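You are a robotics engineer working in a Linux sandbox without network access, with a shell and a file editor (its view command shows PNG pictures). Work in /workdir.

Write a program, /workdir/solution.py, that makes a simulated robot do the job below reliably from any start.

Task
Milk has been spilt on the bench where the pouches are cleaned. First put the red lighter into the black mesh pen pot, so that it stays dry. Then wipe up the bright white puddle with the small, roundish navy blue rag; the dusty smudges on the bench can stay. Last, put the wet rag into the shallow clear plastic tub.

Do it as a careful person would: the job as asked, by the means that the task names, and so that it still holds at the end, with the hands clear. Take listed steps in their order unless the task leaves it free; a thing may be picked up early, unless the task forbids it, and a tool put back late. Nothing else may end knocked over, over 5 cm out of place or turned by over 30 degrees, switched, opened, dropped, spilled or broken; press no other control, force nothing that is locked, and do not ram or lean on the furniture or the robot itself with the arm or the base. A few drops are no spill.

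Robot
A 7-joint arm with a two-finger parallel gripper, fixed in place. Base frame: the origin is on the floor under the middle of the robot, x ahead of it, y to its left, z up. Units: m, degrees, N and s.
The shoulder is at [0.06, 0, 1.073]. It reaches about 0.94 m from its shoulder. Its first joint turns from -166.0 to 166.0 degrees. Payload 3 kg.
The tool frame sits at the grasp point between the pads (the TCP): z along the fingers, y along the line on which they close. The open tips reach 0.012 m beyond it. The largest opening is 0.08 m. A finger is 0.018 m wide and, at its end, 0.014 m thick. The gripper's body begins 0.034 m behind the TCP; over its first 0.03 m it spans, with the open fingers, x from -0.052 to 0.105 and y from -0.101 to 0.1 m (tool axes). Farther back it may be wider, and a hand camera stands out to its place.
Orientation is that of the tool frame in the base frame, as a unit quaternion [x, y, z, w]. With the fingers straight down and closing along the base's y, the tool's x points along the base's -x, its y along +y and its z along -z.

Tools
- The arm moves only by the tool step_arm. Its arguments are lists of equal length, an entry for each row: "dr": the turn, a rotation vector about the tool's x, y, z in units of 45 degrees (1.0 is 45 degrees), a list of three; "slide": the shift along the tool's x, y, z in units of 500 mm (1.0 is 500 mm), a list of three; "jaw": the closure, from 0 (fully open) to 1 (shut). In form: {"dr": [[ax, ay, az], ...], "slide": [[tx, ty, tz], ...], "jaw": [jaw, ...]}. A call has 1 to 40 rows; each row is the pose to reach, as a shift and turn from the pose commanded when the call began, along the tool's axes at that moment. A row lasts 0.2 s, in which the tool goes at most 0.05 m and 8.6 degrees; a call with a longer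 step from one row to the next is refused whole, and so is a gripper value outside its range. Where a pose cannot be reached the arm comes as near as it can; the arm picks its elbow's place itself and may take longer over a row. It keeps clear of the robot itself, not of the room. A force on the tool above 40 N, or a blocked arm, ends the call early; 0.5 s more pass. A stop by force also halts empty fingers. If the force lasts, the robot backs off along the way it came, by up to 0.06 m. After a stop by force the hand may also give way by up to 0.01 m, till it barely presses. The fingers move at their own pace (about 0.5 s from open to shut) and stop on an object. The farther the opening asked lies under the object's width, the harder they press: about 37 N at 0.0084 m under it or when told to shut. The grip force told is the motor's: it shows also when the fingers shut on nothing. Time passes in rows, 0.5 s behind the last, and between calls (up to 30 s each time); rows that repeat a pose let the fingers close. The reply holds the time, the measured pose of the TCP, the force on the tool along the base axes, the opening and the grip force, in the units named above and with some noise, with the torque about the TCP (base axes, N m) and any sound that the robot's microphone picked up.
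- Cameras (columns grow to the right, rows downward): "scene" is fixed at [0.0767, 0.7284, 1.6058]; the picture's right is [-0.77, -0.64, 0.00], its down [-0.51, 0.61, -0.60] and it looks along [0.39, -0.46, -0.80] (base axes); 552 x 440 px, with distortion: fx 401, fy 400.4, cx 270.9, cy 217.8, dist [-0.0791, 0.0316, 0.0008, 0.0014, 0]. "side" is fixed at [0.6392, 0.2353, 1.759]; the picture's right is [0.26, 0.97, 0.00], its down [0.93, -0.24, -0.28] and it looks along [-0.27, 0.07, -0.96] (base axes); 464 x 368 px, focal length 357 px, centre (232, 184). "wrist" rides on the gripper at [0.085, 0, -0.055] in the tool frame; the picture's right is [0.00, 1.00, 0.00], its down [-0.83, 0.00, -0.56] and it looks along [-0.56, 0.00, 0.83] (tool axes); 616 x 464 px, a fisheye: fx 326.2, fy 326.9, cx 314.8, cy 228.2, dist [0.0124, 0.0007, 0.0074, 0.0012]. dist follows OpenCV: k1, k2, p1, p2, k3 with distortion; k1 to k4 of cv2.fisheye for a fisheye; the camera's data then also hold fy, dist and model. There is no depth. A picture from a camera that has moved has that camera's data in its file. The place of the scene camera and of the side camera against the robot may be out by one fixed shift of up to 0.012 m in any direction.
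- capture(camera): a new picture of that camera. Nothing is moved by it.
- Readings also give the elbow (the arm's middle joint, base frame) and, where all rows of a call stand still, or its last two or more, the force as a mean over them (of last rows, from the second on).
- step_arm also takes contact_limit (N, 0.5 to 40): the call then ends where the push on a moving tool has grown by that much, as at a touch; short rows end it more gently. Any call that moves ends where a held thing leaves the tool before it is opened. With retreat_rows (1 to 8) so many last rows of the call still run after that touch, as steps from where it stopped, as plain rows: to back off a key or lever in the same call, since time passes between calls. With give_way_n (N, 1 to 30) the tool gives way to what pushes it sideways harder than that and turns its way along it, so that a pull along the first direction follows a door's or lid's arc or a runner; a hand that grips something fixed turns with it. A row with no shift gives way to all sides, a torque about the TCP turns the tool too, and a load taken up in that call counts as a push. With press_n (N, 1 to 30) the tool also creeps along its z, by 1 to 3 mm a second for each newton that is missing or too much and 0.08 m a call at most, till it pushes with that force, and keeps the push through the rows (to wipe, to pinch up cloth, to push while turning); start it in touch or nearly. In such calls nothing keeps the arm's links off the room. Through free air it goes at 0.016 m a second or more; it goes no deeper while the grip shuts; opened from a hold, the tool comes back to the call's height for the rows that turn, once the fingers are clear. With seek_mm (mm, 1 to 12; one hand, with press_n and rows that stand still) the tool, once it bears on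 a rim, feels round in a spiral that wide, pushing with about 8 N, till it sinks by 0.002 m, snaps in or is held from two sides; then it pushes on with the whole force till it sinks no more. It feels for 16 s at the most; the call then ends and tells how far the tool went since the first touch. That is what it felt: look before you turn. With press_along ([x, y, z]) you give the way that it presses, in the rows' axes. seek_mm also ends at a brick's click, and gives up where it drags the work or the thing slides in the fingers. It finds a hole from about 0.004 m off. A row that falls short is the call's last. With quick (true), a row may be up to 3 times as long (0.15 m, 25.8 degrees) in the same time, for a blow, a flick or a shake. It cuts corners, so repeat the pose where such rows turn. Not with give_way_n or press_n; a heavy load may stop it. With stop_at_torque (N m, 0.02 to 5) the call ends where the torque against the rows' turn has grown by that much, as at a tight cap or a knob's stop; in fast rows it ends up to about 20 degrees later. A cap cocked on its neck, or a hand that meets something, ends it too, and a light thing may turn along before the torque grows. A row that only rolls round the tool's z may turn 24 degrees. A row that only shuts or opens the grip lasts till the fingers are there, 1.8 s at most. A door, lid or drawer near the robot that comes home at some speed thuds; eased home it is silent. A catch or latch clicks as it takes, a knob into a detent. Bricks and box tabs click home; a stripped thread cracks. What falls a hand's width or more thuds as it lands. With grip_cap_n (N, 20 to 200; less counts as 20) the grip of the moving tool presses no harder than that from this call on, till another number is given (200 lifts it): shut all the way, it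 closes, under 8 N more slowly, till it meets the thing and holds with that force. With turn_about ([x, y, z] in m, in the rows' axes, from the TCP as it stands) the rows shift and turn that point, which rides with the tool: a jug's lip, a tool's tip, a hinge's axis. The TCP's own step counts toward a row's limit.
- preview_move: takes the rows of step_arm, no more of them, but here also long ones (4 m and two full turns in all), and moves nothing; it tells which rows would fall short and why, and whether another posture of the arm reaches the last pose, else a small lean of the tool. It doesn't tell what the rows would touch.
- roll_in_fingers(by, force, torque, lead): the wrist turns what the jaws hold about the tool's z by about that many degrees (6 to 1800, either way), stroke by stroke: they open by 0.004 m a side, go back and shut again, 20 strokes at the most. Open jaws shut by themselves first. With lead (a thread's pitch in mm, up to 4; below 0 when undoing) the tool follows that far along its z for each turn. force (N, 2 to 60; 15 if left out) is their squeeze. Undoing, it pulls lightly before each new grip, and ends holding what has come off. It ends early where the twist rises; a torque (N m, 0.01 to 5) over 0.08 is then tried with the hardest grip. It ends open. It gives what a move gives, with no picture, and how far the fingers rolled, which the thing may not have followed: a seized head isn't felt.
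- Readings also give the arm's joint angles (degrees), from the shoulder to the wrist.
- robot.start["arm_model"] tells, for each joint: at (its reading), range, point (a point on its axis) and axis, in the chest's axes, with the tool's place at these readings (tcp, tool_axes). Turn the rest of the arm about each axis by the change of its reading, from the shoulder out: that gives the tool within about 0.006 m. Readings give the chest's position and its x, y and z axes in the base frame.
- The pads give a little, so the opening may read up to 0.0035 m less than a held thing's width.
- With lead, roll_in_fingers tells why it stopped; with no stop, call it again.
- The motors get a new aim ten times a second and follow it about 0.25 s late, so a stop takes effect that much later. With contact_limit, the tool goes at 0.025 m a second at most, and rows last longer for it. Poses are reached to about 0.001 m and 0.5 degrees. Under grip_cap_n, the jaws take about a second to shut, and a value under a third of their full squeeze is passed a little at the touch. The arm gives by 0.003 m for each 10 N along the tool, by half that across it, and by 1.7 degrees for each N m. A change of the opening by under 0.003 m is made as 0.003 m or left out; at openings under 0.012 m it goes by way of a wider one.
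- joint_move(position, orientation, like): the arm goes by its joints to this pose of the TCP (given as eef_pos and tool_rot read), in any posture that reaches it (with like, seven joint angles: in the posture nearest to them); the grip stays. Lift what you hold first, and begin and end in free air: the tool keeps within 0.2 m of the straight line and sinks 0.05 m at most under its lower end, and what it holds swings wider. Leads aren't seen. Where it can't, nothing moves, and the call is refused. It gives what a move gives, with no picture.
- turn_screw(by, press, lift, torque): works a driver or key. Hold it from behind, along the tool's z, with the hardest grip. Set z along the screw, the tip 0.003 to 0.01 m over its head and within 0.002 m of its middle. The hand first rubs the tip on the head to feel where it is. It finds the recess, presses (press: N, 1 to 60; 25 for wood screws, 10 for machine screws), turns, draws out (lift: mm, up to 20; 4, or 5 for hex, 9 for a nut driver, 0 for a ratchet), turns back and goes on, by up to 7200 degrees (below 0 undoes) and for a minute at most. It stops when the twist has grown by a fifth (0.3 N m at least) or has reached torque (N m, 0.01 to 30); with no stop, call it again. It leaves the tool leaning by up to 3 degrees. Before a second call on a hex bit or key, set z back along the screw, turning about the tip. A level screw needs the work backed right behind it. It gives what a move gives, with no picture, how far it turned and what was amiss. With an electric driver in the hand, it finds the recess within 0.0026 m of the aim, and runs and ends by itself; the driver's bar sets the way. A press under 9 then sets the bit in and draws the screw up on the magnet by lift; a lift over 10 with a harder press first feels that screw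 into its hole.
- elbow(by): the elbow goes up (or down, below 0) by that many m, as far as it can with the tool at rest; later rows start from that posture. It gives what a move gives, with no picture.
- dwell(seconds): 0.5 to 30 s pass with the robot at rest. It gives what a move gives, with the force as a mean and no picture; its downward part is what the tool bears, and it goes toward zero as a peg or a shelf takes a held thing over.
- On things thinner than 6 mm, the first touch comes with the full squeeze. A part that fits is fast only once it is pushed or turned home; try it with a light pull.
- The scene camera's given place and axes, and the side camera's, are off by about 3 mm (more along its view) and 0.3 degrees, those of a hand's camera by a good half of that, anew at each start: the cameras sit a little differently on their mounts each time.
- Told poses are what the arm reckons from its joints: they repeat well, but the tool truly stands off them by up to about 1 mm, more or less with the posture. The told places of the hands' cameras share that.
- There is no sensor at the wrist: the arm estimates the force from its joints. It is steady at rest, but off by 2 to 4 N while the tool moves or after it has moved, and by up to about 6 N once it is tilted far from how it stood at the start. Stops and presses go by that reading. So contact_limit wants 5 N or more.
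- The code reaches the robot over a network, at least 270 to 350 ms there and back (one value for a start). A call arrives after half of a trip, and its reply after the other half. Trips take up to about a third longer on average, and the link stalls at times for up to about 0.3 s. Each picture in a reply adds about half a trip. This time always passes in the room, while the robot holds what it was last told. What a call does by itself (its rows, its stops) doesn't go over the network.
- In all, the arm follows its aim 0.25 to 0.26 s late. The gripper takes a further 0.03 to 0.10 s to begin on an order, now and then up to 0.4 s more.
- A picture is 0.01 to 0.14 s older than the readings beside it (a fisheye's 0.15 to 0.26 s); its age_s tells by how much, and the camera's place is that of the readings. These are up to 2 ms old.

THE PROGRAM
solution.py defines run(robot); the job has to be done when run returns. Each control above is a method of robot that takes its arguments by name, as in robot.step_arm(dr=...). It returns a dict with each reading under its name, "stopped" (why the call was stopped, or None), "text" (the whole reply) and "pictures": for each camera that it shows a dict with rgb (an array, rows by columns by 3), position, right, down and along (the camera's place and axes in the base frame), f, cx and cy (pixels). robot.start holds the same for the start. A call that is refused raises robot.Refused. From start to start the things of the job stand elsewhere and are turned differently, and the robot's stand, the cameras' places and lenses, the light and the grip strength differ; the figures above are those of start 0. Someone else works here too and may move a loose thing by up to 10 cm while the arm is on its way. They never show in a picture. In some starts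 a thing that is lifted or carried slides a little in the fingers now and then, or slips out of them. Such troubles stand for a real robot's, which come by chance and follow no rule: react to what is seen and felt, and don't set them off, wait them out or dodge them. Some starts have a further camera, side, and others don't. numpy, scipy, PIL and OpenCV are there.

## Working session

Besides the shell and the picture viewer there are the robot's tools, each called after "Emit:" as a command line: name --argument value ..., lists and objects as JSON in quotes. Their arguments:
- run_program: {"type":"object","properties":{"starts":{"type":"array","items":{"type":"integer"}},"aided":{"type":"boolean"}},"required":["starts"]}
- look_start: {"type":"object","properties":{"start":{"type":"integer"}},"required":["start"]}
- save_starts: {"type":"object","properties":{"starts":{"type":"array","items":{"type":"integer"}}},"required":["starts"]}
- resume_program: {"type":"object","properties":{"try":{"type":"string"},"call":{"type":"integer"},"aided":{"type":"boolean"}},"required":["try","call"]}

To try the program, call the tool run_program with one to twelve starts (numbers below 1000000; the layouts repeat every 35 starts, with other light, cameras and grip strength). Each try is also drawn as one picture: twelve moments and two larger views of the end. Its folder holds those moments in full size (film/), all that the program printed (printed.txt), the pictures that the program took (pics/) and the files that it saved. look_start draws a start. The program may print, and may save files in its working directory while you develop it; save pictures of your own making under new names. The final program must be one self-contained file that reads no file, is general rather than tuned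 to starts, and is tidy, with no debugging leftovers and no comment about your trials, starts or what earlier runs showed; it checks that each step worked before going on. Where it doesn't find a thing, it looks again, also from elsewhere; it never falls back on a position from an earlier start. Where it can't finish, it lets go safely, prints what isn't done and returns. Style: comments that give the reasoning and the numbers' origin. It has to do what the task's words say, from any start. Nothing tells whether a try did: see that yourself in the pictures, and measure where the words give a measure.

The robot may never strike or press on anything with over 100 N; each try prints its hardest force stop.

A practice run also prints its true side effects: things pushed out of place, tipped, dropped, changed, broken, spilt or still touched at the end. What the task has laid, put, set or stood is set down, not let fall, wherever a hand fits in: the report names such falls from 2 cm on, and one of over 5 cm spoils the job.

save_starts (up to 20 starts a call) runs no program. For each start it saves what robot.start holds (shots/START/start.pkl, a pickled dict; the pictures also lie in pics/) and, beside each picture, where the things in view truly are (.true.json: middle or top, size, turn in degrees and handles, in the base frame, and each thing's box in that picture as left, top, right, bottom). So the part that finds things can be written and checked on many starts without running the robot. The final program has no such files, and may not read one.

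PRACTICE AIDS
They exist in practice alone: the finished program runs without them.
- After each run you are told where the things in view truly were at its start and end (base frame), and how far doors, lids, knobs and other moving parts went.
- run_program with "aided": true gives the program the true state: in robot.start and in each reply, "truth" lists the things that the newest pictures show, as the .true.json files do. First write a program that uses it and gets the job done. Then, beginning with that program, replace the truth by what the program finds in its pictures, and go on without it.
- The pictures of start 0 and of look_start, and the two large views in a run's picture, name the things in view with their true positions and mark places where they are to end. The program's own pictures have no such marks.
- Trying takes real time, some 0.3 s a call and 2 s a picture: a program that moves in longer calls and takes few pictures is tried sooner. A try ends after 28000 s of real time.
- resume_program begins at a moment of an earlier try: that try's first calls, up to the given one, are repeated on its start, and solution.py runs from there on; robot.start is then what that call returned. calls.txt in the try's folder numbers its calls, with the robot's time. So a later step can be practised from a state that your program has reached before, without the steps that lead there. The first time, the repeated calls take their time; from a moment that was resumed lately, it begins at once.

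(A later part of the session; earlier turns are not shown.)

View /workdir/dev/a.png

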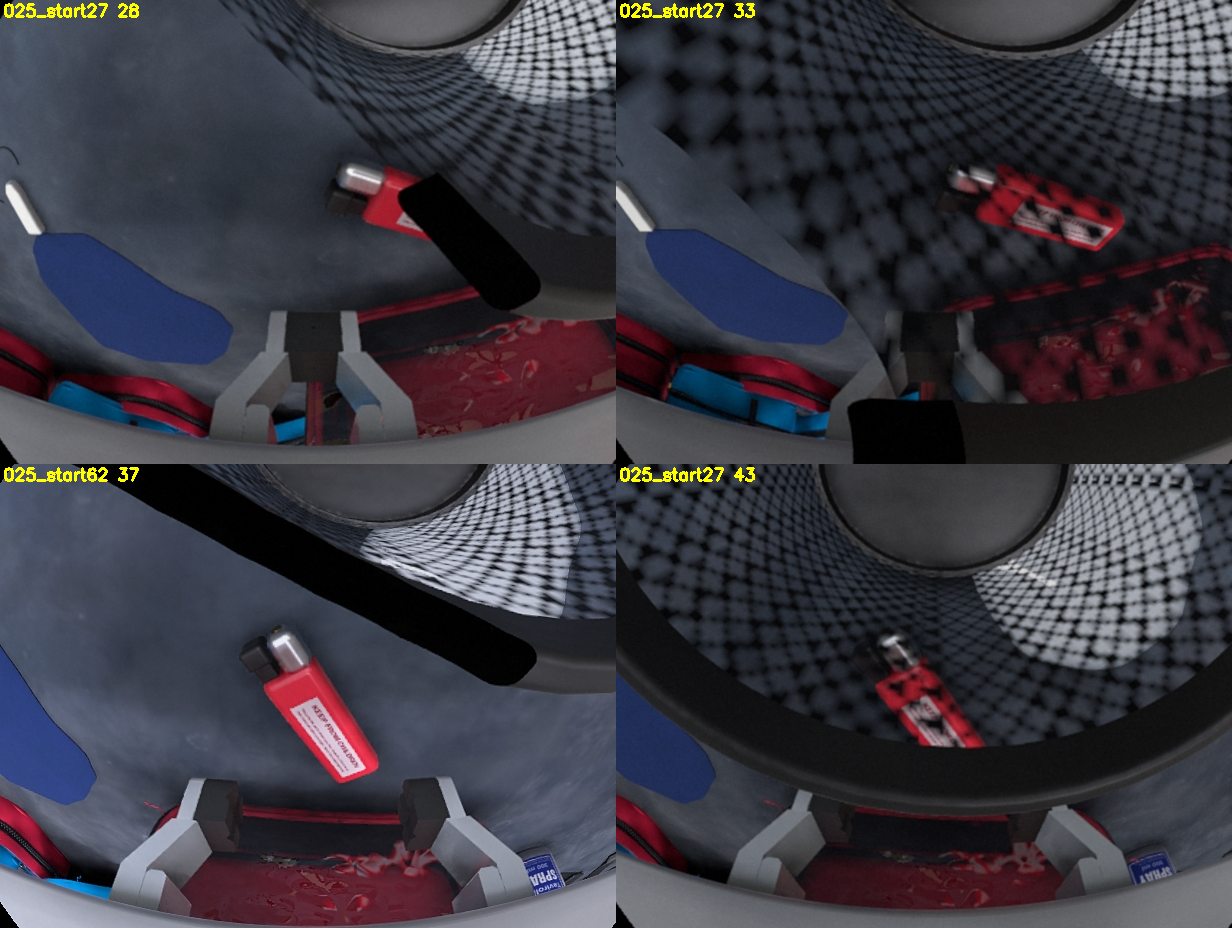

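```bash
cd /workdir; ls; ls dev; wc -l src/*; cat src/1_head.py
```

```text
build.py
dev
pics
runs
shots
solution.py
src
start0
a.png
audit.py
b.png
base0.py
c.png
cam.py
caps.py
e1.py
e10.py
e2.py
e3.py
e4.py
e5.py
e6.py
e7.py
e8.py
e9.py
ed.py
faults.py
feat.py
hull.py
layouts.pkl
lg.sh
mc.py
mcl.py
mcl2.py
mct.py
mcw.py
mont.py
off.py
pics.py
q6.py
replay.py
rm.py
room.py
rows.py
same.py
show.py
solid.py
solution_022.py
src_018
src_022
sum.sh
t1.py
t10.py
t11.py
t12.py
t13.py
t2.py
t3.py
t4.py
t5.py
t6.py
t7.py
t8.py
t9.py
tail.py
tr.py
u1.py
u2.py
u3.py
u4.py
u5.py
u6.py
u7.py
u8.py
  110 src/1_head.py
  477 src/2_see.py
  282 src/3_plan.py
  279 src/4_grips.py
  546 src/5_job.py
 1694 total
"""Lighter into the pen pot, milk wiped up with the rag, rag into the tub.

The hand camera first surveys the bench. That gives the five things of the job and a
height map of everything else, against which the poses of the hand are checked. Each
thing is looked at again just before it is used, since it may have been moved, and each
step is checked in a new picture before the next one begins.

Units are m, degrees and N. A pose is (x, y, z, yaw, pitch, roll): with no pitch or roll
the fingers point down and the hand camera faces along yaw; a positive pitch raises the
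camera's side of the hand, and roll leans the hand along the line of the jaws.

Poses are chosen from many candidates by a sum of costs. All costs share one scale: 1 is
a mild drawback (so a divisor tells how much of something counts as that), 4 is the very
limit of a gap or a joint, and what cannot be done costs infinitely much.
"""
from collections import namedtuple
from contextlib import suppress

import cv2
import numpy as np
from scipy import ndimage
from scipy.optimize import least_squares
from scipy.spatial.transform import Rotation

# The measured height of the bench and sizes of the things; HALF is half of length and width.
BENCH = 0.760
LIGHTER_HALF, LIGHTER_THICKNESS = np.array([0.0405, 0.0115]), 0.012
LIGHTER_BODY = 0.066                    # the red part; the rest is the head with the gas key
POT_RADIUS, POT_HEIGHT = 0.040, 0.098
TUB_HALF, TUB_HEIGHT, TUB_CORNER = np.array([0.065, 0.0375]), 0.045, 0.012
RAG_RADIUS = 0.075
LOW = BENCH + 0.003                     # the floors of the pot and the tub, and the flat rag's top
RIM = BENCH + POT_HEIGHT - 0.003        # the middle of the pot's rim
MOVED = 0.1                             # how far someone else may shift a loose thing
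SURVEYED = 0.55                         # how far the survey sees round the middle of the work

# The robot, from its description and its arm model.
SHOULDER = np.array([0.06, 0.0, 1.073])
UPPER_ARM, FOREARM = 0.3266, 0.3928     # shoulder to elbow, elbow to wrist
FOREARM_KINK = 12.1                     # joint 5's axis misses the elbow by this angle
WRIST_BACK, WRIST_ASIDE = 0.207, 0.088  # the wrist's centre from the TCP, along and across z
REACH = 0.88                            # with the hand leaning by no more than 30 degrees
EASY_REACH = 0.75                       # with the hand nearly upright
OPENING, TIP, FINGER_HALF, FINGER_THICKNESS = 0.08, 0.012, 0.009, 0.014
CAMERA_PLACE, CAMERA_AXIS = np.array([0.085, 0.0, -0.055]), np.array([-0.56, 0.0, 0.83])
UP = np.array([0.0, 0.0, 1.0, 0.0, 0.0, 0.0])

Thing = namedtuple("Thing", "xy yaw")
Patch = namedtuple("Patch", "xy points")


class Setback(Exception):
    """A step did not work; the message says what was seen or felt."""


def heading(angle):
    """Unit vector(s) in the bench's plane."""
    return np.stack([np.cos(np.radians(angle)), np.sin(np.radians(angle))], -1)


def bearing(p):
    """The direction in which points or poses lie from the shoulder."""
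    return np.degrees(np.arctan2(p[..., 1] - SHOULDER[1], p[..., 0] - SHOULDER[0]))


def wrap(angle, period=360):
    return (angle + period / 2) % period - period / 2


def length(v):
    return np.linalg.norm(v, axis=-1)


def unit(v):
    return v / np.maximum(length(v), 1e-9)[..., None]


def within_reach(xy):
    """The ring between the robot's own stand and its full stretch."""
    distance = length(xy - SHOULDER[:2])
    return (0.35 < distance) & (distance < REACH)


def at_height(xy, z):
    xy = np.asarray(xy, float)
    return np.concatenate([xy, np.full(xy.shape[:-1] + (1,), z)], -1)


def in_frame(xy, thing):
    """Points as (along, across) a thing."""
    return (xy - thing.xy) @ np.stack([heading(thing.yaw), heading(thing.yaw + 90)], 1)


def box_distance(uv, half, corner=0.0):
    """Signed distance from a rectangle with rounded corners."""
    q = np.abs(uv) - half + corner
    return length(np.maximum(q, 0)) + np.minimum(q.max(-1), 0) - corner


def combinations(*values):
    """One row for each combination of the values."""
    return np.stack(np.meshgrid(*values, indexing="ij"), -1).reshape(-1, len(values)).astype(float)


def disc(radius):
    return cv2.getStructuringElement(cv2.MORPH_ELLIPSE, (2 * int(radius) + 1,) * 2)


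def morph(mask, operation, radius):
    return cv2.morphologyEx(mask.astype(np.uint8), operation, disc(radius)) > 0
```

```bash
cd /workdir; cat src/5_job.py | head -420
```

```text
# ---------------------------------------------------------------------------- the arm

# Lengths of a row of 0.2 s. The robot allows 0.05 m and 8.6 degrees; near things and with a
# load, rows are shorter, since the arm runs on for 0.25 s after a stop.
HIGH_STEP, EMPTY_STEP, LADEN_STEP, CLOSE_STEP, TOUCH_STEP = 0.045, 0.04, 0.03, 0.015, 0.005
TURN_STEP = 7
# The force reading is off by up to 4 N, so nothing lighter than this tells of a touch.
TOUCH_FORCE, WIPE_FORCE = 6, 5
DRAG_FORCE = 8      # with the hand leaning, the reading may be off by 6 N


class Arm:
    """Moves the tool through poses given in the base frame."""

    def __init__(self, robot):
        self.robot, self.opening = robot, OPENING
        self._note(robot.start)

    def _note(self, reply):
        position, self.width = np.array(reply["eef_pos"], float), reply["grip_width"]
        upturned = Rotation.from_quat(reply["tool_rot"]) * Rotation.from_rotvec([0, np.pi, 0])
        yaw, pitch, roll = upturned.as_euler("ZYX", degrees=True)
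        about = bearing(position) - reply["joint angles"][6]    # tells the yaw's whole turns
        self.pose = np.array([*position, about + wrap(yaw - about), pitch, -roll])
        return reply["stopped"]

    def unfold(self, pose):
        """Goes by the joints into the plain elbow-up posture, which later moves then keep."""
        like = np.array([bearing(pose), 15, 0, 95, 0, 70, bearing(pose) - pose[3]])
        orientation = Rotation.from_matrix(axes_of(pose)).as_quat()
        try:
            self._note(self.robot.joint_move(position=pose[:3].tolist(), like=like.tolist(),
                                             orientation=orientation.tolist()))
        except self.robot.Refused:
            self.follow([pose], HIGH_STEP)

    def follow(self, poses, step, **options):
        """Goes through the poses in rows of at most step m; returns why it stopped, if it did."""
        rows, pressing = [self.pose], "press_n" in options
        for pose in poses:
            change, turn = pose - rows[-1], axes_of(rows[-1]).T @ axes_of(pose)
            angle = max(np.degrees(Rotation.from_matrix(turn).magnitude()), length(change[3:]))
            count = max(length(change[:3]) / step, angle / TURN_STEP)
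            rows += list(np.linspace(rows[-1], pose, int(count) + 2)[1:])
        # A call takes 40 rows, in the tool's axes and in units of 45 degrees and 0.5 m.
        for first in range(1, len(rows), 40):
            part, axes = np.array(rows[first:first + 40]), axes_of(self.pose)
            if pressing:
                options["press_along"] = (-axes[2]).tolist()    # straight down
            turns = Rotation.from_matrix(axes.T @ axes_of(part)).as_rotvec()
            stopped = self._note(self.robot.step_arm(
                dr=(np.degrees(turns) / 45).tolist(),
                slide=((part[:, :3] - self.pose[:3]) @ axes / 0.5).tolist(),
                jaw=[float(1 - self.opening / OPENING)] * len(part), **options))
            if stopped:
                return stopped
            # A row that is out of reach ends the call too. Pressing changes the height.
            error = self.pose - part[-1]
            if length(error[:2 if pressing else 3]) > 0.008 or length(wrap(error[3:])) > 3:
                return "it fell short"
        return None

    def feel_down(self, pose):
        """Goes down gently to a pose, or until the hand touches; returns how far it stayed above.

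        The joints' friction can pass for a touch, so a stop only counts if it comes again
        at the same height.
        """
        before = np.inf
        while (self.follow([pose], TOUCH_STEP, contact_limit=TOUCH_FORCE)
               and pose[2] + 0.002 < self.pose[2] < before - 0.003):
            before = self.pose[2]
        return self.pose[2] - pose[2]

    def rise(self, z):
        if z > self.pose[2] + 0.002:
            self.follow([raised_to(self.pose, z)], CLOSE_STEP)

    def stay(self, rows, **options):
        self.follow([self.pose] * rows, CLOSE_STEP, **options)

    def jaws(self, opening, rows=3, **options):
        """With the 0.5 s behind them, three rows cover the fingers' late start and their way."""
        self.opening = min(opening, OPENING)
        self.stay(rows, **options)


# ---------------------------------------------------------------------------- the job

SURVEY_EYE = BENCH + 0.39       # the hand and its load then pass over all that is 0.2 m tall
CLOSE_EYE = BENCH + 0.26        # a pixel is then 0.8 mm on the bench


class Job:
    """The steps of the job. Each can be begun again from wherever a setback left things."""

    def __init__(self, robot):
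        self.robot, self.arm = robot, Arm(robot)
        self.room = self.lighter = self.rag = self.puddle = None
        self.tint, self.mount = None, np.zeros(6)   # the hand camera's colour cast and offset
        self.held = self.grip = None                # what is in the fingers, and how it was taken
        self.carry = RAG_CARRY                      # the height at which the held rag hangs free
        self.milk, self.passes = None, 0            # what is still to be wiped; the wipes so far
        self.lost = {}          # the things whose places are in doubt, and where to look first
        self.doubted = {}       # where a close look last failed to show each of them
        self.centre = self.first_guess()
        # Turns of the survey from one try to the next, which take it further to either side.
        self.detours = iter([12, -24, 60, -100, 150])

    # Looking.

    def first_guess(self):
        """The middle of the work: the rag if a start picture shows it, else where they look."""
        views = [View(picture) for picture in self.robot.start["pictures"].values()]
        for view in views:
            rag = find_rag([view], SHOULDER[:2], REACH)
            if rag is not None:
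                return rag.xy
        eye, along = views[0].eye, views[0].axes[2]
        aim = eye + along * (BENCH - eye[2]) / along[2]
        return SHOULDER[:2] + EASY_REACH * heading(bearing(aim))

    def picture(self):
        picture = self.robot.capture(camera="wrist")["pictures"]["wrist"]
        hand = [placed(part, self.arm.pose) for part in fingers(self.arm.width) + PALM]
        return View(picture, self.tint, hand, self.mount)

    def look_at(self, xy, top=BENCH):
        """A picture of a place: from straight above, or past the rag if that is held."""
        arm, room = self.arm, self.room
        if self.held == "rag":
            self.travel(plan_glance(room, arm.pose, xy, top, self.risk()))
        else:
            self.travel(camera_pose(room, arm.pose[3:], at_height(xy, CLOSE_EYE), xy, self.load()))
        if not self.held and arm.opening < OPENING:
            arm.jaws(OPENING, 1)    # so that the fingers hide less
        return self.picture()

    def scan(self):
        """Seven overlapping views in two rows; the far row looks down the pouches' fronts."""
        arm, way, far = self.arm, bearing(self.centre), length(self.centre - SHOULDER[:2])
        turns = np.array([22, 0, -22, -24, -8, 8, 24]) * (1 if bearing(arm.pose) > way else -1)
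        views = []
        for turn, out in zip(turns, [-0.2] * 3 + [0.03] * 4):
            eye, target = (SHOULDER[:2] + (far + more) * heading(way + turn)
                           for more in (out, out / 2 - 0.03))
            # The camera only gets as far as the second row on the hand's outer side.
            angles = [way + turn + (120 if out > 0 else 15), 30, 0]
            pose = camera_pose(None, angles, at_height(eye, SURVEY_EYE), target)
            if views:
                arm.follow([pose], HIGH_STEP)
            else:
                arm.rise(pose[2])
                arm.unfold(pose)
            views.append(self.picture())
        return views

    def survey(self):
        """Finds the things of the job and maps what stands round them."""
        arm, centre, views = self.arm, self.centre, self.scan()
        self.mount += find_mount(views, centre)
        views = [View(view.picture, None, view.hand, self.mount) for view in views]
        for _ in range(3):
            pot, tub, lighter, rag = (find(views, centre, SURVEYED)
                                      for find in (find_pot, find_tub, find_lighter, find_rag))
            # What every view shows at a slant of over 25 degrees gets one from above as well.
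            remote = [thing.xy for thing in (pot, tub, lighter)
                      if thing and min(length(view.eye[:2] - thing.xy) for view in views) > 0.18]
            for xy in remote:
                pose = camera_pose(None, arm.pose[3:], at_height(xy, SURVEY_EYE), xy)
                arm.follow([pose], HIGH_STEP)
                views.append(self.picture())
            if not remote:
                break
        puddle = tub and find_puddle(views, centre, SURVEYED, tub)
        for name, thing in dict(pot=pot, tub=tub, lighter=lighter, rag=rag, puddle=puddle).items():
            if thing is None:
                way = bearing(centre) + next(self.detours, 0)
                self.centre = SHOULDER[:2] + EASY_REACH * heading(way)
                raise Setback(f"did not see the {name}")
        self.lighter, self.rag, self.puddle, self.milk = lighter, rag, puddle, puddle.points
        self.room = Room(views, centre, pot, tub, lighter, puddle)
        # Close-ups show too little bench to tell its colour from.
        self.tint = np.median([view.tint for view in views], 0)

    def search(self, name, find, top=BENCH):
        """Looks for a lost thing where it last was, then from both sides, then everywhere."""
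        near = self.lost[name]
        for aim in [near, *(near + 0.08 * heading(bearing(near) + np.array([100, -100])))]:
            thing = find([self.look_at(aim, top)], near, 2 * MOVED)
            if thing:
                break
        else:
            thing = find(self.scan(), self.centre, SURVEYED)
        if not thing:
            raise Setback(f"did not see the {name}")
        if length(thing.xy - aim) > 0.04:       # the middle of the picture measures best
            thing = find([self.look_at(thing.xy, top)], thing.xy, 0.05) or thing
        del self.lost[name]
        return thing

    def missing(self, name, thing):
        self.lost[name] = thing.xy
        return Setback(f"the {name} is not to be seen where it was")

    def expect(self, name, thing, seen):
        """Stops short of going down if the last look does not show a thing in its place.

        That look is cramped by the hand. Once a search with a clear view has found the
        thing in that very place again, it is the search that counts.
        """
        if not seen and length(thing.xy - self.doubted.get(name, np.inf)) > 0.008:
            self.doubted[name] = thing.xy
            raise self.missing(name, thing)

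    def mind_pot(self, view):
        """Stops short of going down if the picture shows that the pot has been moved."""
        pot = find_pot([view], self.room.pot.xy, MOVED + 0.02)
        if pot and 0.015 < length(pot.xy - self.room.pot.xy) < MOVED + 0.01:
            self.room.pot = pot
            raise self.missing("pot", pot)

    def locate_pot(self):
        if "pot" in self.lost:
            self.room.pot = self.search("pot", find_pot)

    # Moving.

    def load(self):
        """What the fingers hold, as points of the tool frame."""
        if self.held == "lighter":
            return [in_tool(LYING_LIGHTER, self.grip.hold)]
        return [HANGING_RAG] if self.held else []

    def risk(self):
        """How bad each place on the bench is for the held thing to be carried over or left at.

        Worst are a fall off the bench and whatever would wet the lighter. A thing may
        come to rest about its own length, 0.08 m, from where it lands.
        """
        room, xy = self.room, self.room.grid.xy
        hazards = [(room.to_edge, 20), (room.to_tall, 5), (room.to_small, 5)]
        if self.held == "lighter":
            hazards += [(room.to_milk, 20), (room.to_tub(xy), 5)]
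        else:
            hazards += [(room.to_pot(xy), 20)]
        return sum(weight * np.clip(1 - gap / 0.08, 0, 1) for gap, weight in hazards)

    def check_hold(self):
        """Notices when the fingers have come together to under half of what they should hold."""
        if self.held and self.arm.width < {"lighter": 0.006, "rag": 0.001}[self.held]:
            name, self.held = self.held, None
            self.lost[name] = self.arm.pose[:2]
            raise Setback(f"the {name} is not in the fingers")

    def move(self, poses, step):
        """A move that has to arrive. If it does not, poses like its goal are shunned after that."""
        stopped = self.arm.follow(poses, step)
        self.check_hold()
        if stopped:
            self.room.failed.append(poses[-1])
            self.lost["pot"] = self.room.pot.xy     # it may have been put in the way
            self.arm.rise(BENCH + POT_HEIGHT + 0.03)
            raise Setback(f"a move ended early: {stopped}")

    def travel(self, goal):
        arm, room = self.arm, self.room
        if self.held:
            self.move(room.route(arm.pose, goal, arm.width, self.load(), self.risk()), LADEN_STEP)
        else:
            self.move(room.route(arm.pose, goal, max(arm.width, arm.opening)), EMPTY_STEP)

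    def release(self, opening, rows=3):
        self.arm.jaws(opening, rows)
        self.lost[self.held] = self.arm.pose[:2]
        self.held = None

    def set_down(self, pose):
        """Lowers the held thing to a pose, or until it touches, lets go and draws back."""
        self.travel(pose + 0.025 * UP)
        self.arm.feel_down(pose)
        self.release(LIGHTER_OPENING)
        self.arm.rise(pose[2] + 0.04)

    def put_aside(self):
        if self.held:
            self.set_down(plan_put_aside(self.room, self.arm.pose, self.grip.pose, self.risk()))

    def attempt(self, step, tries):
        """Repeats a step until it works; the last setback is passed on."""
        for _ in range(tries - 1):
            try:
                return step()
            except (Setback, self.robot.Refused) as trouble:
                print(f"{trouble}; trying again")
            with suppress(Setback):
                self.check_hold()
            self.arm.rise(BENCH + 0.05)
        return step()

    # The lighter.

    def reach_lighter(self, pose, opening):
        """Comes over the lighter, makes sure that it is still there, and goes down to the pose."""
        self.arm.opening = opening
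        self.travel(pose + 0.045 * UP)
        view = self.picture()
        self.mind_pot(view)
        self.expect("lighter", self.lighter, lighter_is_at(view, self.lighter))
        self.lost["lighter"] = self.lighter.xy
        self.move([pose + 0.025 * UP], CLOSE_STEP)      # clear of it even on its narrow side
        if self.arm.feel_down(pose) > LIGHTER_THICKNESS / 3:
            self.room.failed.append(pose)
            raise Setback("the hand met something on its way down to the lighter")

    def take_lighter(self, grip):
        self.reach_lighter(grip.pose, grip.opening)
        self.arm.jaws(0.0)
        self.held, self.grip = "lighter", grip
        self.check_hold()
        self.move([grip.pose + 0.025 * UP], 2 * TOUCH_STEP)

    def nudge_lighter(self, nudge):
        arm = self.arm
        if nudge.on_top:
            self.reach_lighter(nudge.start + 0.013 * UP, 0.0)   # it may lie on its narrow side
            arm.stay(7, press_n=DRAG_FORCE)
            arm.follow([raised_to(nudge.end, arm.pose[2])], TOUCH_STEP, press_n=DRAG_FORCE)
        else:
            self.reach_lighter(nudge.start, 0.0)
            arm.follow([nudge.end], TOUCH_STEP)
        arm.rise(nudge.end[2] + 0.04)

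    def fetch_lighter(self):
        """Takes the lighter by its foot. Where there is no room for that, it is moved first."""
        room, rag = self.room, self.rag
        foot = plan_foot_grip(room, rag, self.lighter)
        for _ in range(3):
            LOG("foot grip", foot.pose, foot.cost)
            if foot.cost < 7:       # about that of passing 0.006 m from the hull
                break
            other = plan_plain_grip(room, rag, self.lighter)
            if other.cost > 4:
                other = min(other, plan_nudge(room, rag, self.lighter), key=lambda plan: plan.cost)
            LOG("other", other)
            if foot.cost <= other.cost + 5:     # more handling has its own risks
                break
            if isinstance(other, Grip):
                spot = plan_relay(room, rag, other)
                self.take_lighter(other)
                self.set_down(spot)
            else:
                self.nudge_lighter(other)
            self.lighter = self.search("lighter", find_lighter)
            foot = plan_foot_grip(room, rag, self.lighter)
        if not np.isfinite(foot.cost):
            self.lost["lighter"] = self.lighter.xy
            raise Setback("found no room for the hand at the lighter")
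        self.take_lighter(foot)

    def come_over_pot(self):
        """Brings the lighter's head over the pot, however it has slid in the fingers on the way.

        Returns the poses over the pot and in it.
        """
        arm, room = self.arm, self.room
        for _ in range(3):
            try:
                over, inside = plan_pot_entry(room, arm.pose, self.grip.hold)
            except Setback:
                self.put_aside()    # to be gripped anew
                raise
            LOG("entry", inside)
            self.travel(over)
            view = self.picture()
            self.expect("pot", room.pot, rim_is_at(view, room.pot))
            hold = find_hold(view, arm.pose, self.grip.hold)
            # The picture places the head to within about 0.008 m.
            if hold is None or length(in_tool(LIGHTER_HEAD, hold)
                                      - in_tool(LIGHTER_HEAD, self.grip.hold))[0] < 0.012:
                break
            self.grip = self.grip._replace(hold=hold)
        return over, inside

    def lower_into_pot(self):
        arm = self.arm
        over, inside = self.come_over_pot()
        above = arm.feel_down(inside)
        self.check_hold()
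        if above > TIP:     # the fingertips have not passed the rim
            arm.follow([over], CLOSE_STEP)
            self.lost["pot"] = self.room.pot.xy
            self.put_aside()
            raise Setback("the hand met something on its way into the pot")
        # The pads' give is 0.0035 m, so twice that frees the lighter. So wide, the fingers
        # could jam in the rim and lift the pot, and they narrow again before they leave.
        width = arm.width
        self.release(width + 0.007)
        arm.jaws(width + 0.003, 1)
        arm.rise(inside[2] + 0.06)

    def lighter_in_pot(self):
        """Whether a view from above shows red within the rim: a third of the lighter's end."""
        room = self.room
        view = self.look_at(room.pot.xy)
        pot = find_pot([view], room.pot.xy, 0.03)
        if not pot:
            raise self.missing("pot", room.pot)
        room.pot, grid = pot, Grid(pot.xy, POT_RADIUS, 0.001)
        red = (view.lay("red", grid, BENCH + POT_HEIGHT / 2) > 0.5) & (room.to_pot(grid.xy) < 0)
        LOG("red in pot", red.sum())
        return red.sum() * grid.cell ** 2 > 1e-4

    def stow_lighter(self):
        self.locate_pot()
        if not self.held:
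            if "lighter" in self.lost:
                # If it left the fingers near the pot, it may be in there already.
                if self.room.to_pot(self.lost["lighter"]) < 0.07 and self.lighter_in_pot():
                    return
```

```bash
cd /workdir; sed -n '420,$p' src/5_job.py; cat src/3_plan.py
```

```text
                    return
                self.lighter = self.search("lighter", find_lighter)
            self.fetch_lighter()
        self.lower_into_pot()
        if not self.lighter_in_pot():
            raise Setback("the lighter is not to be seen in the pot")

    # The rag.

    def take_rag(self):
        """Stands the open fingertips on the rag and gathers a fold between them."""
        arm = self.arm
        self.locate_pot()
        if "rag" in self.lost:
            self.rag = self.search("rag", find_rag)
        pose = plan_pinch(self.room, arm.pose, self.rag)
        arm.opening = RAG_OPENING
        self.travel(pose + 0.07 * UP)       # from there, the picture holds the whole rag
        view = self.picture()
        self.mind_pot(view)
        seen = find_rag([view], self.rag.xy, MOVED + 0.02)
        LOG("rag", self.rag.xy, seen and seen.xy, pose)
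        self.expect("rag", self.rag, seen and length(seen.xy - self.rag.xy) < 0.02)
        self.lost["rag"] = self.rag.xy
        self.move([pose + 0.015 * UP], CLOSE_STEP)
        arm.feel_down(pose + 0.003 * UP)
        arm.stay(5, press_n=TOUCH_FORCE)
        arm.jaws(0.0, 2, press_n=TOUCH_FORCE)
        self.held, self.grip = "rag", Grip(pose, RAG_OPENING, None, 0.0)
        self.carry = RAG_CARRY + length(pose[:2] - self.rag.xy)     # off its middle, it hangs lower
        arm.rise(self.carry)
        self.check_hold()

    def milk_left(self):
        """The largest remnant and those near it, if any. The rag may have pushed some outwards."""
        room, grid = self.room, Grid(self.puddle.xy, 0.12, 0.001)
        spare = room.grid.read(np.min([room.to_edge, room.to_tall, room.to_small], 0), grid.xy)
        spare = np.min([spare, room.to_pot(grid.xy), room.to_tub(grid.xy)], 0)
        wiped = (spare > 0.015) & (grid.gap(self.puddle.points) < 0.06)
        milk = milk_in(self.look_at(self.puddle.xy), grid) & wiped
        LOG("milk", milk.sum())
        # Drops count from 2 mm across. A speck under 7 mm that outlasts four wipes is no milk.
        blobs = grid.blobs(milk, 4e-6 if self.passes < 4 else 4e-5)
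        if not blobs:
            return None
        return grid.xy[np.any(blobs, 0) & (grid.gap(grid.xy[blobs[0]]) < 0.05)]

    def wipe(self):
        arm = self.arm
        if not self.held:
            self.take_rag()
        over, landing, *lanes = plan_wipe(self.room, arm.pose, self.milk)
        self.travel(raised_to(over, self.carry))
        arm.follow([landing + 0.007 * UP], CLOSE_STEP)
        arm.stay(5, press_n=WIPE_FORCE)
        lanes = [raised_to(pose, arm.pose[2]) for pose in lanes]
        stopped = arm.follow(lanes, CLOSE_STEP, press_n=WIPE_FORCE)
        self.passes += 1
        arm.rise(self.carry)
        self.check_hold()
        left = self.milk_left()
        if left is not None:
            self.milk = left
            raise Setback("some milk is left" + (f" ({stopped})" if stopped else ""))

    def rag_in_tub(self):
        """Whether a view from above shows the rag within the tub's rim, but for a tip at most.

        What hangs down outside shows only as a narrow strip, so no more than 3 % may stick out.
        """
        room = self.room
        view = self.look_at(room.tub.xy)
        if not tub_is_at(view, room.tub):
            room.tub = find_tub([view], room.tub.xy, MOVED + 0.02) or room.tub
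        rag = find_rag([view], room.tub.xy, MOVED + 0.02, BENCH + TUB_HEIGHT)
        LOG("in tub", rag and (np.mean(room.to_tub(rag.points) < 0.004), room.to_tub(rag.points).max()))
        return rag is not None and np.mean(room.to_tub(rag.points) < 0.004) > 0.97

    def stow_rag(self):
        arm, room = self.arm, self.room
        if not self.held:
            # If it left the fingers near the tub, it may be in there already.
            if room.to_tub(self.lost.get("rag", self.rag.xy)) < 0.07 and self.rag_in_tub():
                return
            self.take_rag()
        if "tub" in self.lost:
            room.tub = self.search("tub", find_tub, BENCH + TUB_HEIGHT)
        entry = plan_tub_entry(room, arm.pose)
        LOG("tub entry", entry, in_frame(entry[:2], room.tub), wrap(entry[3] - room.tub.yaw, 180))
        self.travel(raised_to(entry, self.carry + TUB_HEIGHT - 0.015))      # 0.02 m over the rim
        self.expect("tub", room.tub, tub_is_at(self.picture(), room.tub))
        arm.follow([entry + 0.04 * UP], 2 * TOUCH_STEP)     # slowly, for its ends to fold in
        arm.feel_down(entry)
        self.release(TUB_OPENING, 1)
        # Above the rim there is room to open further and shed a fold that clings.
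        arm.rise(BENCH + TUB_HEIGHT + 0.004)
        arm.jaws(0.028, 1)
        arm.rise(RAG_CARRY)
        if not self.rag_in_tub():
            raise Setback("the rag does not lie within the tub")

    def let_go(self):
        """Leaves the hand empty and above all that stands on the bench."""
        with suppress(Setback, self.robot.Refused):
            self.attempt(self.put_aside, 3)
        if self.held:       # no way leads to a better spot, so it is lowered where it is
            self.arm.feel_down(raised_to(self.arm.pose, self.grip.pose[2]))
            self.release(LIGHTER_OPENING)
        self.arm.rise(BENCH + 0.25)


def run(robot):
    job = Job(robot)
    # Each step with the number of tries that it gets; one mishap can use up two of them.
    steps = [("finding the things", job.survey, 6),
             ("putting the lighter into the pot", job.stow_lighter, 8),
             ("wiping up the milk", job.wipe, 8),
             ("putting the rag into the tub", job.stow_rag, 6)]
    for k, (_, step, tries) in enumerate(steps):
        try:
            job.attempt(step, tries)
        except Exception as trouble:    # whatever it is, the hand must still let go safely
            print(f"{trouble}. Not done: {', '.join(name for name, _, _ in steps[k:])}.")
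            break
    else:
        print("The lighter is in the pot, the milk is wiped up and the rag is in the tub.")
    job.let_go()
# ---------------------------------------------------------------------------- hand and room

def axes_of(poses):
    """Rotation matrices whose columns are the tool's x, y and z."""
    return Rotation.from_euler("ZYX", poses[..., 3:] + [0, 180, 0], degrees=True).as_matrix()


def make_poses(xy, z, yaw, pitch=0.0, roll=0.0):
    return np.stack(np.broadcast_arrays(xy[..., 0], xy[..., 1], z, yaw, pitch, roll), -1)


def raised_to(pose, z):
    return pose + (z - pose[2]) * UP


def placed(points, poses):
    """Points of the tool frame in the base frame, for each pose."""
    return poses[..., None, :3] + points @ np.swapaxes(axes_of(poses), -1, -2)


def in_tool(points, poses):
    """Points of the base frame in the tool frame, for each pose."""
    return (points - poses[..., None, :3]) @ axes_of(poses)


def spaced(poses, step=0.025):
    """The same way in even steps of at most that length and 6 degrees."""
    steps = np.diff(poses, axis=0, prepend=poses[:1])
    along = np.cumsum(np.maximum(length(steps[:, :3]) / step, length(steps[:, 3:]) / 6) + 1e-6)
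    even = np.linspace(0, along[-1], int(along[-1]) + 3)
    return np.stack([np.interp(even, along, column) for column in poses.T], 1)


def box(*ranges):
    """Points that fill a box, at most 0.02 m apart."""
    return combinations(*(np.linspace(a, b, int(abs(b - a) / 0.0201) + 2) for a, b in ranges))


def fingers(opening):
    """Tip and root of both fingers: 0.014 m thick at the end and twice that further up."""
    return [box((-half, half), (side * opening / 2, side * (opening / 2 + thickness)), z)
            for half, thickness, z in ((FINGER_HALF, FINGER_THICKNESS, (-0.012, TIP)),
                                       (0.011, 0.028, (-0.034, -0.014)))
            for side in (-1, 1)]


# The hand's shape in the tool frame. PALM is in slices, since the fisheye bends long edges.
PALM = [box((-0.02, 0.02), (y, y + 0.02), (-0.07, -0.034)) for y in np.arange(-0.1, 0.1, 0.02)]
HAND = np.vstack([
    box((-0.02, 0.02), (-0.101, 0.101), (-0.115, -0.034)),      # the gripper's body
    box((-0.052, -0.04), (-0.015, 0.015), (-0.085, -0.045)),    # the block on its back
    box((0.075, 0.108), (-0.02, 0.02), (-0.087, -0.052)),       # the camera
    box((0.04, 0.06), (-0.01, 0.01), (-0.1, -0.08)),            # its stalk
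    *(at_height(0.045 * heading(np.arange(0, 360, 30)), z)      # the arm's last link
      for z in np.arange(-0.31, -0.11, 0.032)),
])
LYING_LIGHTER = box(*zip(-LIGHTER_HALF, LIGHTER_HALF), (BENCH, BENCH + LIGHTER_THICKNESS))
LIGHTER_HEAD = np.array([[-LIGHTER_HALF[0], 0, BENCH + LIGHTER_THICKNESS / 2]])
# Pinched in its middle, the rag hangs as a fold that runs along the tool's x.
HANGING_RAG = box((-0.06, 0.06), (-0.03, 0.03), (0.0, 0.08))


def tip_height(pitch):
    """The TCP's height at which the lowest corner of a fingertip meets the bench."""
    return BENCH + heading(np.abs(pitch)) @ [TIP, FINGER_HALF]


def grip_height(pitch):
    """As low as the tips go without touching: the pose may be off by 1 mm."""
    return tip_height(pitch) + 0.0018


def hold_at(along, yaw, pitch):
    """A hold is the hand's pose at a lighter that lies at the origin with its foot towards x."""
    return np.array([along, 0, grip_height(pitch), yaw, pitch, 0])


def wrist_of(poses):
    """The wrist's centre and joint 7 at the poses, each for two postures, and joint 6.

    The arm picks its elbow itself. To lean the hand sideways it either swings the elbow
    or rolls the forearm, so the true posture lies between these two.
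    """
    axes = axes_of(poses)
    x, z = axes[..., 0], axes[..., 2]
    flange = poses[:, :3] - WRIST_BACK * z
    left = at_height(heading(bearing(flange) + 90), 0)
    swung = unit(np.cross(left, z))
    span = flange + WRIST_ASIDE * swung - SHOULDER
    cosine = (length(span) ** 2 + FOREARM ** 2 - UPPER_ARM ** 2) / (2 * length(span) * FOREARM)
    dip = np.arccos(np.clip(cosine, -1, 1)) + np.radians(FOREARM_KINK)
    forearm = Rotation.from_rotvec(left * dip[:, None]).apply(unit(span))
    rolled = unit(np.cross(np.cross(forearm, z), z))
    rolled *= np.sign((rolled * swung).sum(-1, keepdims=True))
    aside = np.array([swung, rolled])
    turn = np.degrees(np.arctan2((np.cross(aside, x) * z).sum(-1), (aside * x).sum(-1)))
    upright = bearing(poses) - poses[:, 3]
    bend = np.degrees(np.arctan2((np.cross(forearm, z) * left).sum(-1), (forearm * z).sum(-1)))
    return flange + WRIST_ASIDE * aside, upright + wrap(turn - upright), bend


def strain(poses):
    """A cost that grows near the arm's limits.

    These are its full stretch, its full fold (0.21 m from shoulder to wrist), joint 7's
    stops (-209 and 119) and joint 6's (-33).
    """
    wrist, turn, bend = wrist_of(poses)
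    span = length(wrist - SHOULDER)
    return (shortfall(UPPER_ARM + FOREARM - span.max(0), 0.006, 0.035)
            + shortfall(span.min(0), 0.23, 0.29)
            + shortfall(np.minimum(turn + 209, 119 - turn).min(0), 8, 30)
            + shortfall(bend + 33, 5, 25))


def shortfall(value, least, ample):
    """A cost that is 0 for an ample value, 4 for the least one and infinite below that."""
    share = np.maximum(ample - value, 0) / (ample - least)
    return np.where(value < least, np.inf, 4 * share ** 2)


def cheapest(cost, what):
    if not np.isfinite(cost).any():
        raise Setback(f"found no room for the hand to {what}")
    LOG("cheapest", what, float(np.min(cost)), int(np.isfinite(cost).sum()), len(cost))
    return int(np.argmin(cost))


class Room:
    """What stands on the bench, and which poses and ways that leaves to the hand.

    Names that begin with to_ are level distances: to the milk, to the bench's edge and so on.
    """

    def __init__(self, views, centre, pot, tub, lighter, puddle):
        self.pot, self.tub, self.failed = pot, tub, []
        self.grid = grid = Grid(centre, SURVEYED + 0.05, 0.005)
        self.to_milk = grid.gap(puddle.points)
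        bench = find_bench(views, grid, puddle.points)
        self.to_edge = grid.depth(bench)
        to_lighter = box_distance(in_frame(grid.xy, lighter), LIGHTER_HALF)
        to_known = np.min([self.to_edge, self.to_milk, to_lighter], 0)
        # A pouch may hang over the tub's rim.
        heights = carve_heights(views, grid, (to_known > 0.01) & (self.to_pot(grid.xy) > 0)
                                & (self.to_tub(grid.xy) > -0.02), lighter)
        self.to_tall = grid.depth(heights == 0)
        # Chalk and the like: whatever is white, too low for the hull and no part of the job.
        known = np.minimum(to_known, self.to_tub(grid.xy)) < 0.012
        white = mosaic(views, "white", grid, BENCH + 0.005, "uncovered") > 0.5
        self.to_small = grid.depth(known | ~white)
        taken = np.arange(0, 0.32, grid.cell) < heights[..., None]
        # Signed distance from the hull, whose skin lies half a cell outside the taken cells.
        self.field = grid.cell * np.where(taken, 0.5 - ndimage.distance_transform_edt(taken),
                                          ndimage.distance_transform_edt(~taken) - 0.5)
        LOG("heights", heights, quiet=True)

    def to_pot(self, xy):
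        return length(xy - self.pot.xy) - POT_RADIUS

    def to_tub(self, xy):
        return box_distance(in_frame(xy, self.tub), TUB_HALF)

    def distance(self, points, into=None):
        """From points to the nearest of the hull, the tub's walls and the pot.

        What the hand reaches into has just been measured: the pot is then left out, and
        a third of the usual gap will do at the tub.
        """
        xy, height = points[..., :2], points[..., 2] - BENCH
        cells = [*np.moveaxis(self.grid.index(xy), -1, 0), height / self.grid.cell]
        hull = ndimage.map_coordinates(self.field, cells, order=1, mode="nearest")
        tub = np.hypot(self.to_tub(xy), np.maximum(height - TUB_HEIGHT, 0))
        pot = np.hypot(np.maximum(self.to_pot(xy), 0), np.maximum(height - POT_HEIGHT, 0))
        nearest = np.minimum(hull, 3 * tub if into == "tub" else tub)
        return nearest if into == "pot" else np.minimum(nearest, pot)

    def clearance(self, poses, opening, load=(), into=None):
        """The least gap round the hand, its load and the wrist (a ball of 0.07 m)."""
        hand = placed(HAND, poses)
        ends = placed(np.vstack([*fingers(opening), *load]), poses)
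        wrist = wrist_of(poses)[0]
        # The bench's height is known well, so half the usual gap will do there.
        return np.min([self.distance(hand, into).min(1), self.distance(ends, into).min(1),
                       self.distance(wrist).min(0) - 0.07,
                       2 * (hand[..., 2].min(1) - BENCH - 0.005)], 0)

    def cost(self, poses, opening, load=(), into=None, base=0.0):
        """The base cost plus what awkward postures, earlier failures and tight spots add."""
        cost = base + strain(poses)
        for pose in self.failed:
            apart = poses - pose
            cost += 10 * ((length(apart[:, :2]) < 0.04) & (length(apart[:, 3:]) < 15))
        possible = np.flatnonzero(np.isfinite(cost))
        for part in (possible[k:k + 1000] for k in range(0, len(possible), 1000)):
            gap = self.clearance(poses[part], opening, load, into)
            # The hull is good to about a cell, so a gap of under 0.004 m is a last resort.
            cost[part] += (2 * shortfall(np.maximum(gap, 0.004), 0.004, 0.028)
                           + 10 * np.sqrt(shortfall(gap, 0.0005, 0.004)))
        return cost

    def choose(self, what, poses, opening, base, load=(), into=None):
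        """The index of the cheapest pose. Those whose base cost rules them out are skipped."""
        cost, order = np.full(len(poses), np.inf), np.argsort(base)
        for part in np.array_split(order, len(order) // 1000 + 1):
            if len(part) and base[part[0]] < cost.min():
                cost[part] = self.cost(poses[part], opening, load, into, base[part])
        return cheapest(cost, what)

    def best_stroke(self, strokes, base):
        """The cheapest stroke of the shut hand, each given by its corners, and its cost.

        A stroke costs as much as its worst pose. The hand is wide, so that pose may well
        lie between two corners that are both free.
        """
        corners = self.cost(strokes.reshape(-1, 6), 0.0, base=np.repeat(base, strokes.shape[1]))
        corners = corners.reshape(len(strokes), -1).max(1)
        cost = np.full(len(strokes), np.inf)
        for k in np.argsort(corners):
            if corners[k] >= cost.min():
                break
            cost[k] = max(corners[k], base[k] + self.cost(spaced(strokes[k], 0.01), 0.0).max())
        return strokes[np.argmin(cost)], cost.min()

    def route(self, start, goal, opening, load=(), risk=None):
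        """Poses from start to goal, each as low as the hand and its load pass freely.

        With a map of risk, the way bends round the places where the load should not land.
        """
        s = np.linspace(0, 1, 41)[:, None]
        xy = start[:2] + s * (goal[:2] - start[:2])
        if risk is not None:
            bends = combinations(*[np.linspace(-0.15, 0.15, 13)] * 2)
            ways = xy + 4 * s * (1 - s) * bends[:, None]
            beyond = length(ways - SHOULDER[:2]) > length(xy - SHOULDER[:2]).max() + 0.001
            toll = 1 + self.grid.read(risk, ways) + 100 * beyond
            xy = ways[np.argmin((toll * length(np.gradient(ways, axis=1))).sum(1))]
        level = min(start[2], goal[2]) if load else start[2] + s[:, 0] * (goal[2] - start[2])
        midway = np.minimum(5 * np.minimum(s, 1 - s), 1)
        best, least = None, np.inf
        # Where a turn would overstretch the arm, the hand is stood up and drawn in meanwhile.
        # Of the ways, the lowest is best; strain and hasty turning are counted as height.
        for ease in (0.0, 0.5, 1.0):
            for begin, end in ((0, 1), (0.4, 1), (0, 0.6), (0.3, 0.7)):     # when to turn
                turned = np.clip((s - begin) / (end - begin), 0, 1)
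                angles = start[3:] + turned * (goal[3:] - start[3:])
                angles[:, 1:] *= 1 - ease * midway
                inward = 0.08 * ease * midway * heading(bearing(xy))
                poses = spaced(make_poses(xy - inward, level, *angles.T))
                poses[[0, -1]] = start, goal
                poses = self.lifted(poses, opening, load)
                strains = np.minimum(strain(poses), 50)
                added = max(strains.max() - strains[[0, -1]].clip(0, 4).max(), 0) + strains.mean()
                cost = (poses[:, 2].max() + poses[:, 2].mean() + 0.02 * added + 0.03 * ease
                        + (0.03 if load else 0.3) * (begin - end))
                if cost < least:
                    best, least, easy = poses, cost, added < 1.5
            if easy:
                break
        LOG("route", strain(best[1:-1]).max(), ease, self.clearance(best, opening, load).min(), quiet=True)
        # The arm rounds corners unless it rests in them for a row.
        return [best[0], *best, best[-1], goal]

    def lifted(self, poses, opening, load):
        """The poses of a way, raised until each has a gap of 0.025 m.

        Next to a tight start or goal, the way may be nearly as tight as they are.
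        """
        ends = poses[[0, -1]]
        wanted = np.min([gap - 0.002 + 0.2 * length(poses[:, :2] - end[:2])
                         for gap, end in zip(self.clearance(ends, opening, load), ends)], 0)
        wanted = np.minimum(wanted, 0.025)
        for part in load:
            poses[:, 2] += np.maximum(BENCH + 0.015 - placed(part, poses)[..., 2].min(1), 0)
        steps = low = np.arange(len(poses))
        while len(low):
            tight = self.clearance(poses[low], opening, load) < wanted[low]
            low = low[tight & (poses[low, 2] < BENCH + 0.35)]
            poses[low, 2] += 0.01
        # Each height is reached one pose early, by a ramp of at most 0.03 m a pose.
        ramps = ndimage.maximum_filter1d(poses[:, 2], 3) - 0.03 * np.abs(steps - steps[:, None])
        poses[:, 2] = ramps.max(1)
        return poses
```

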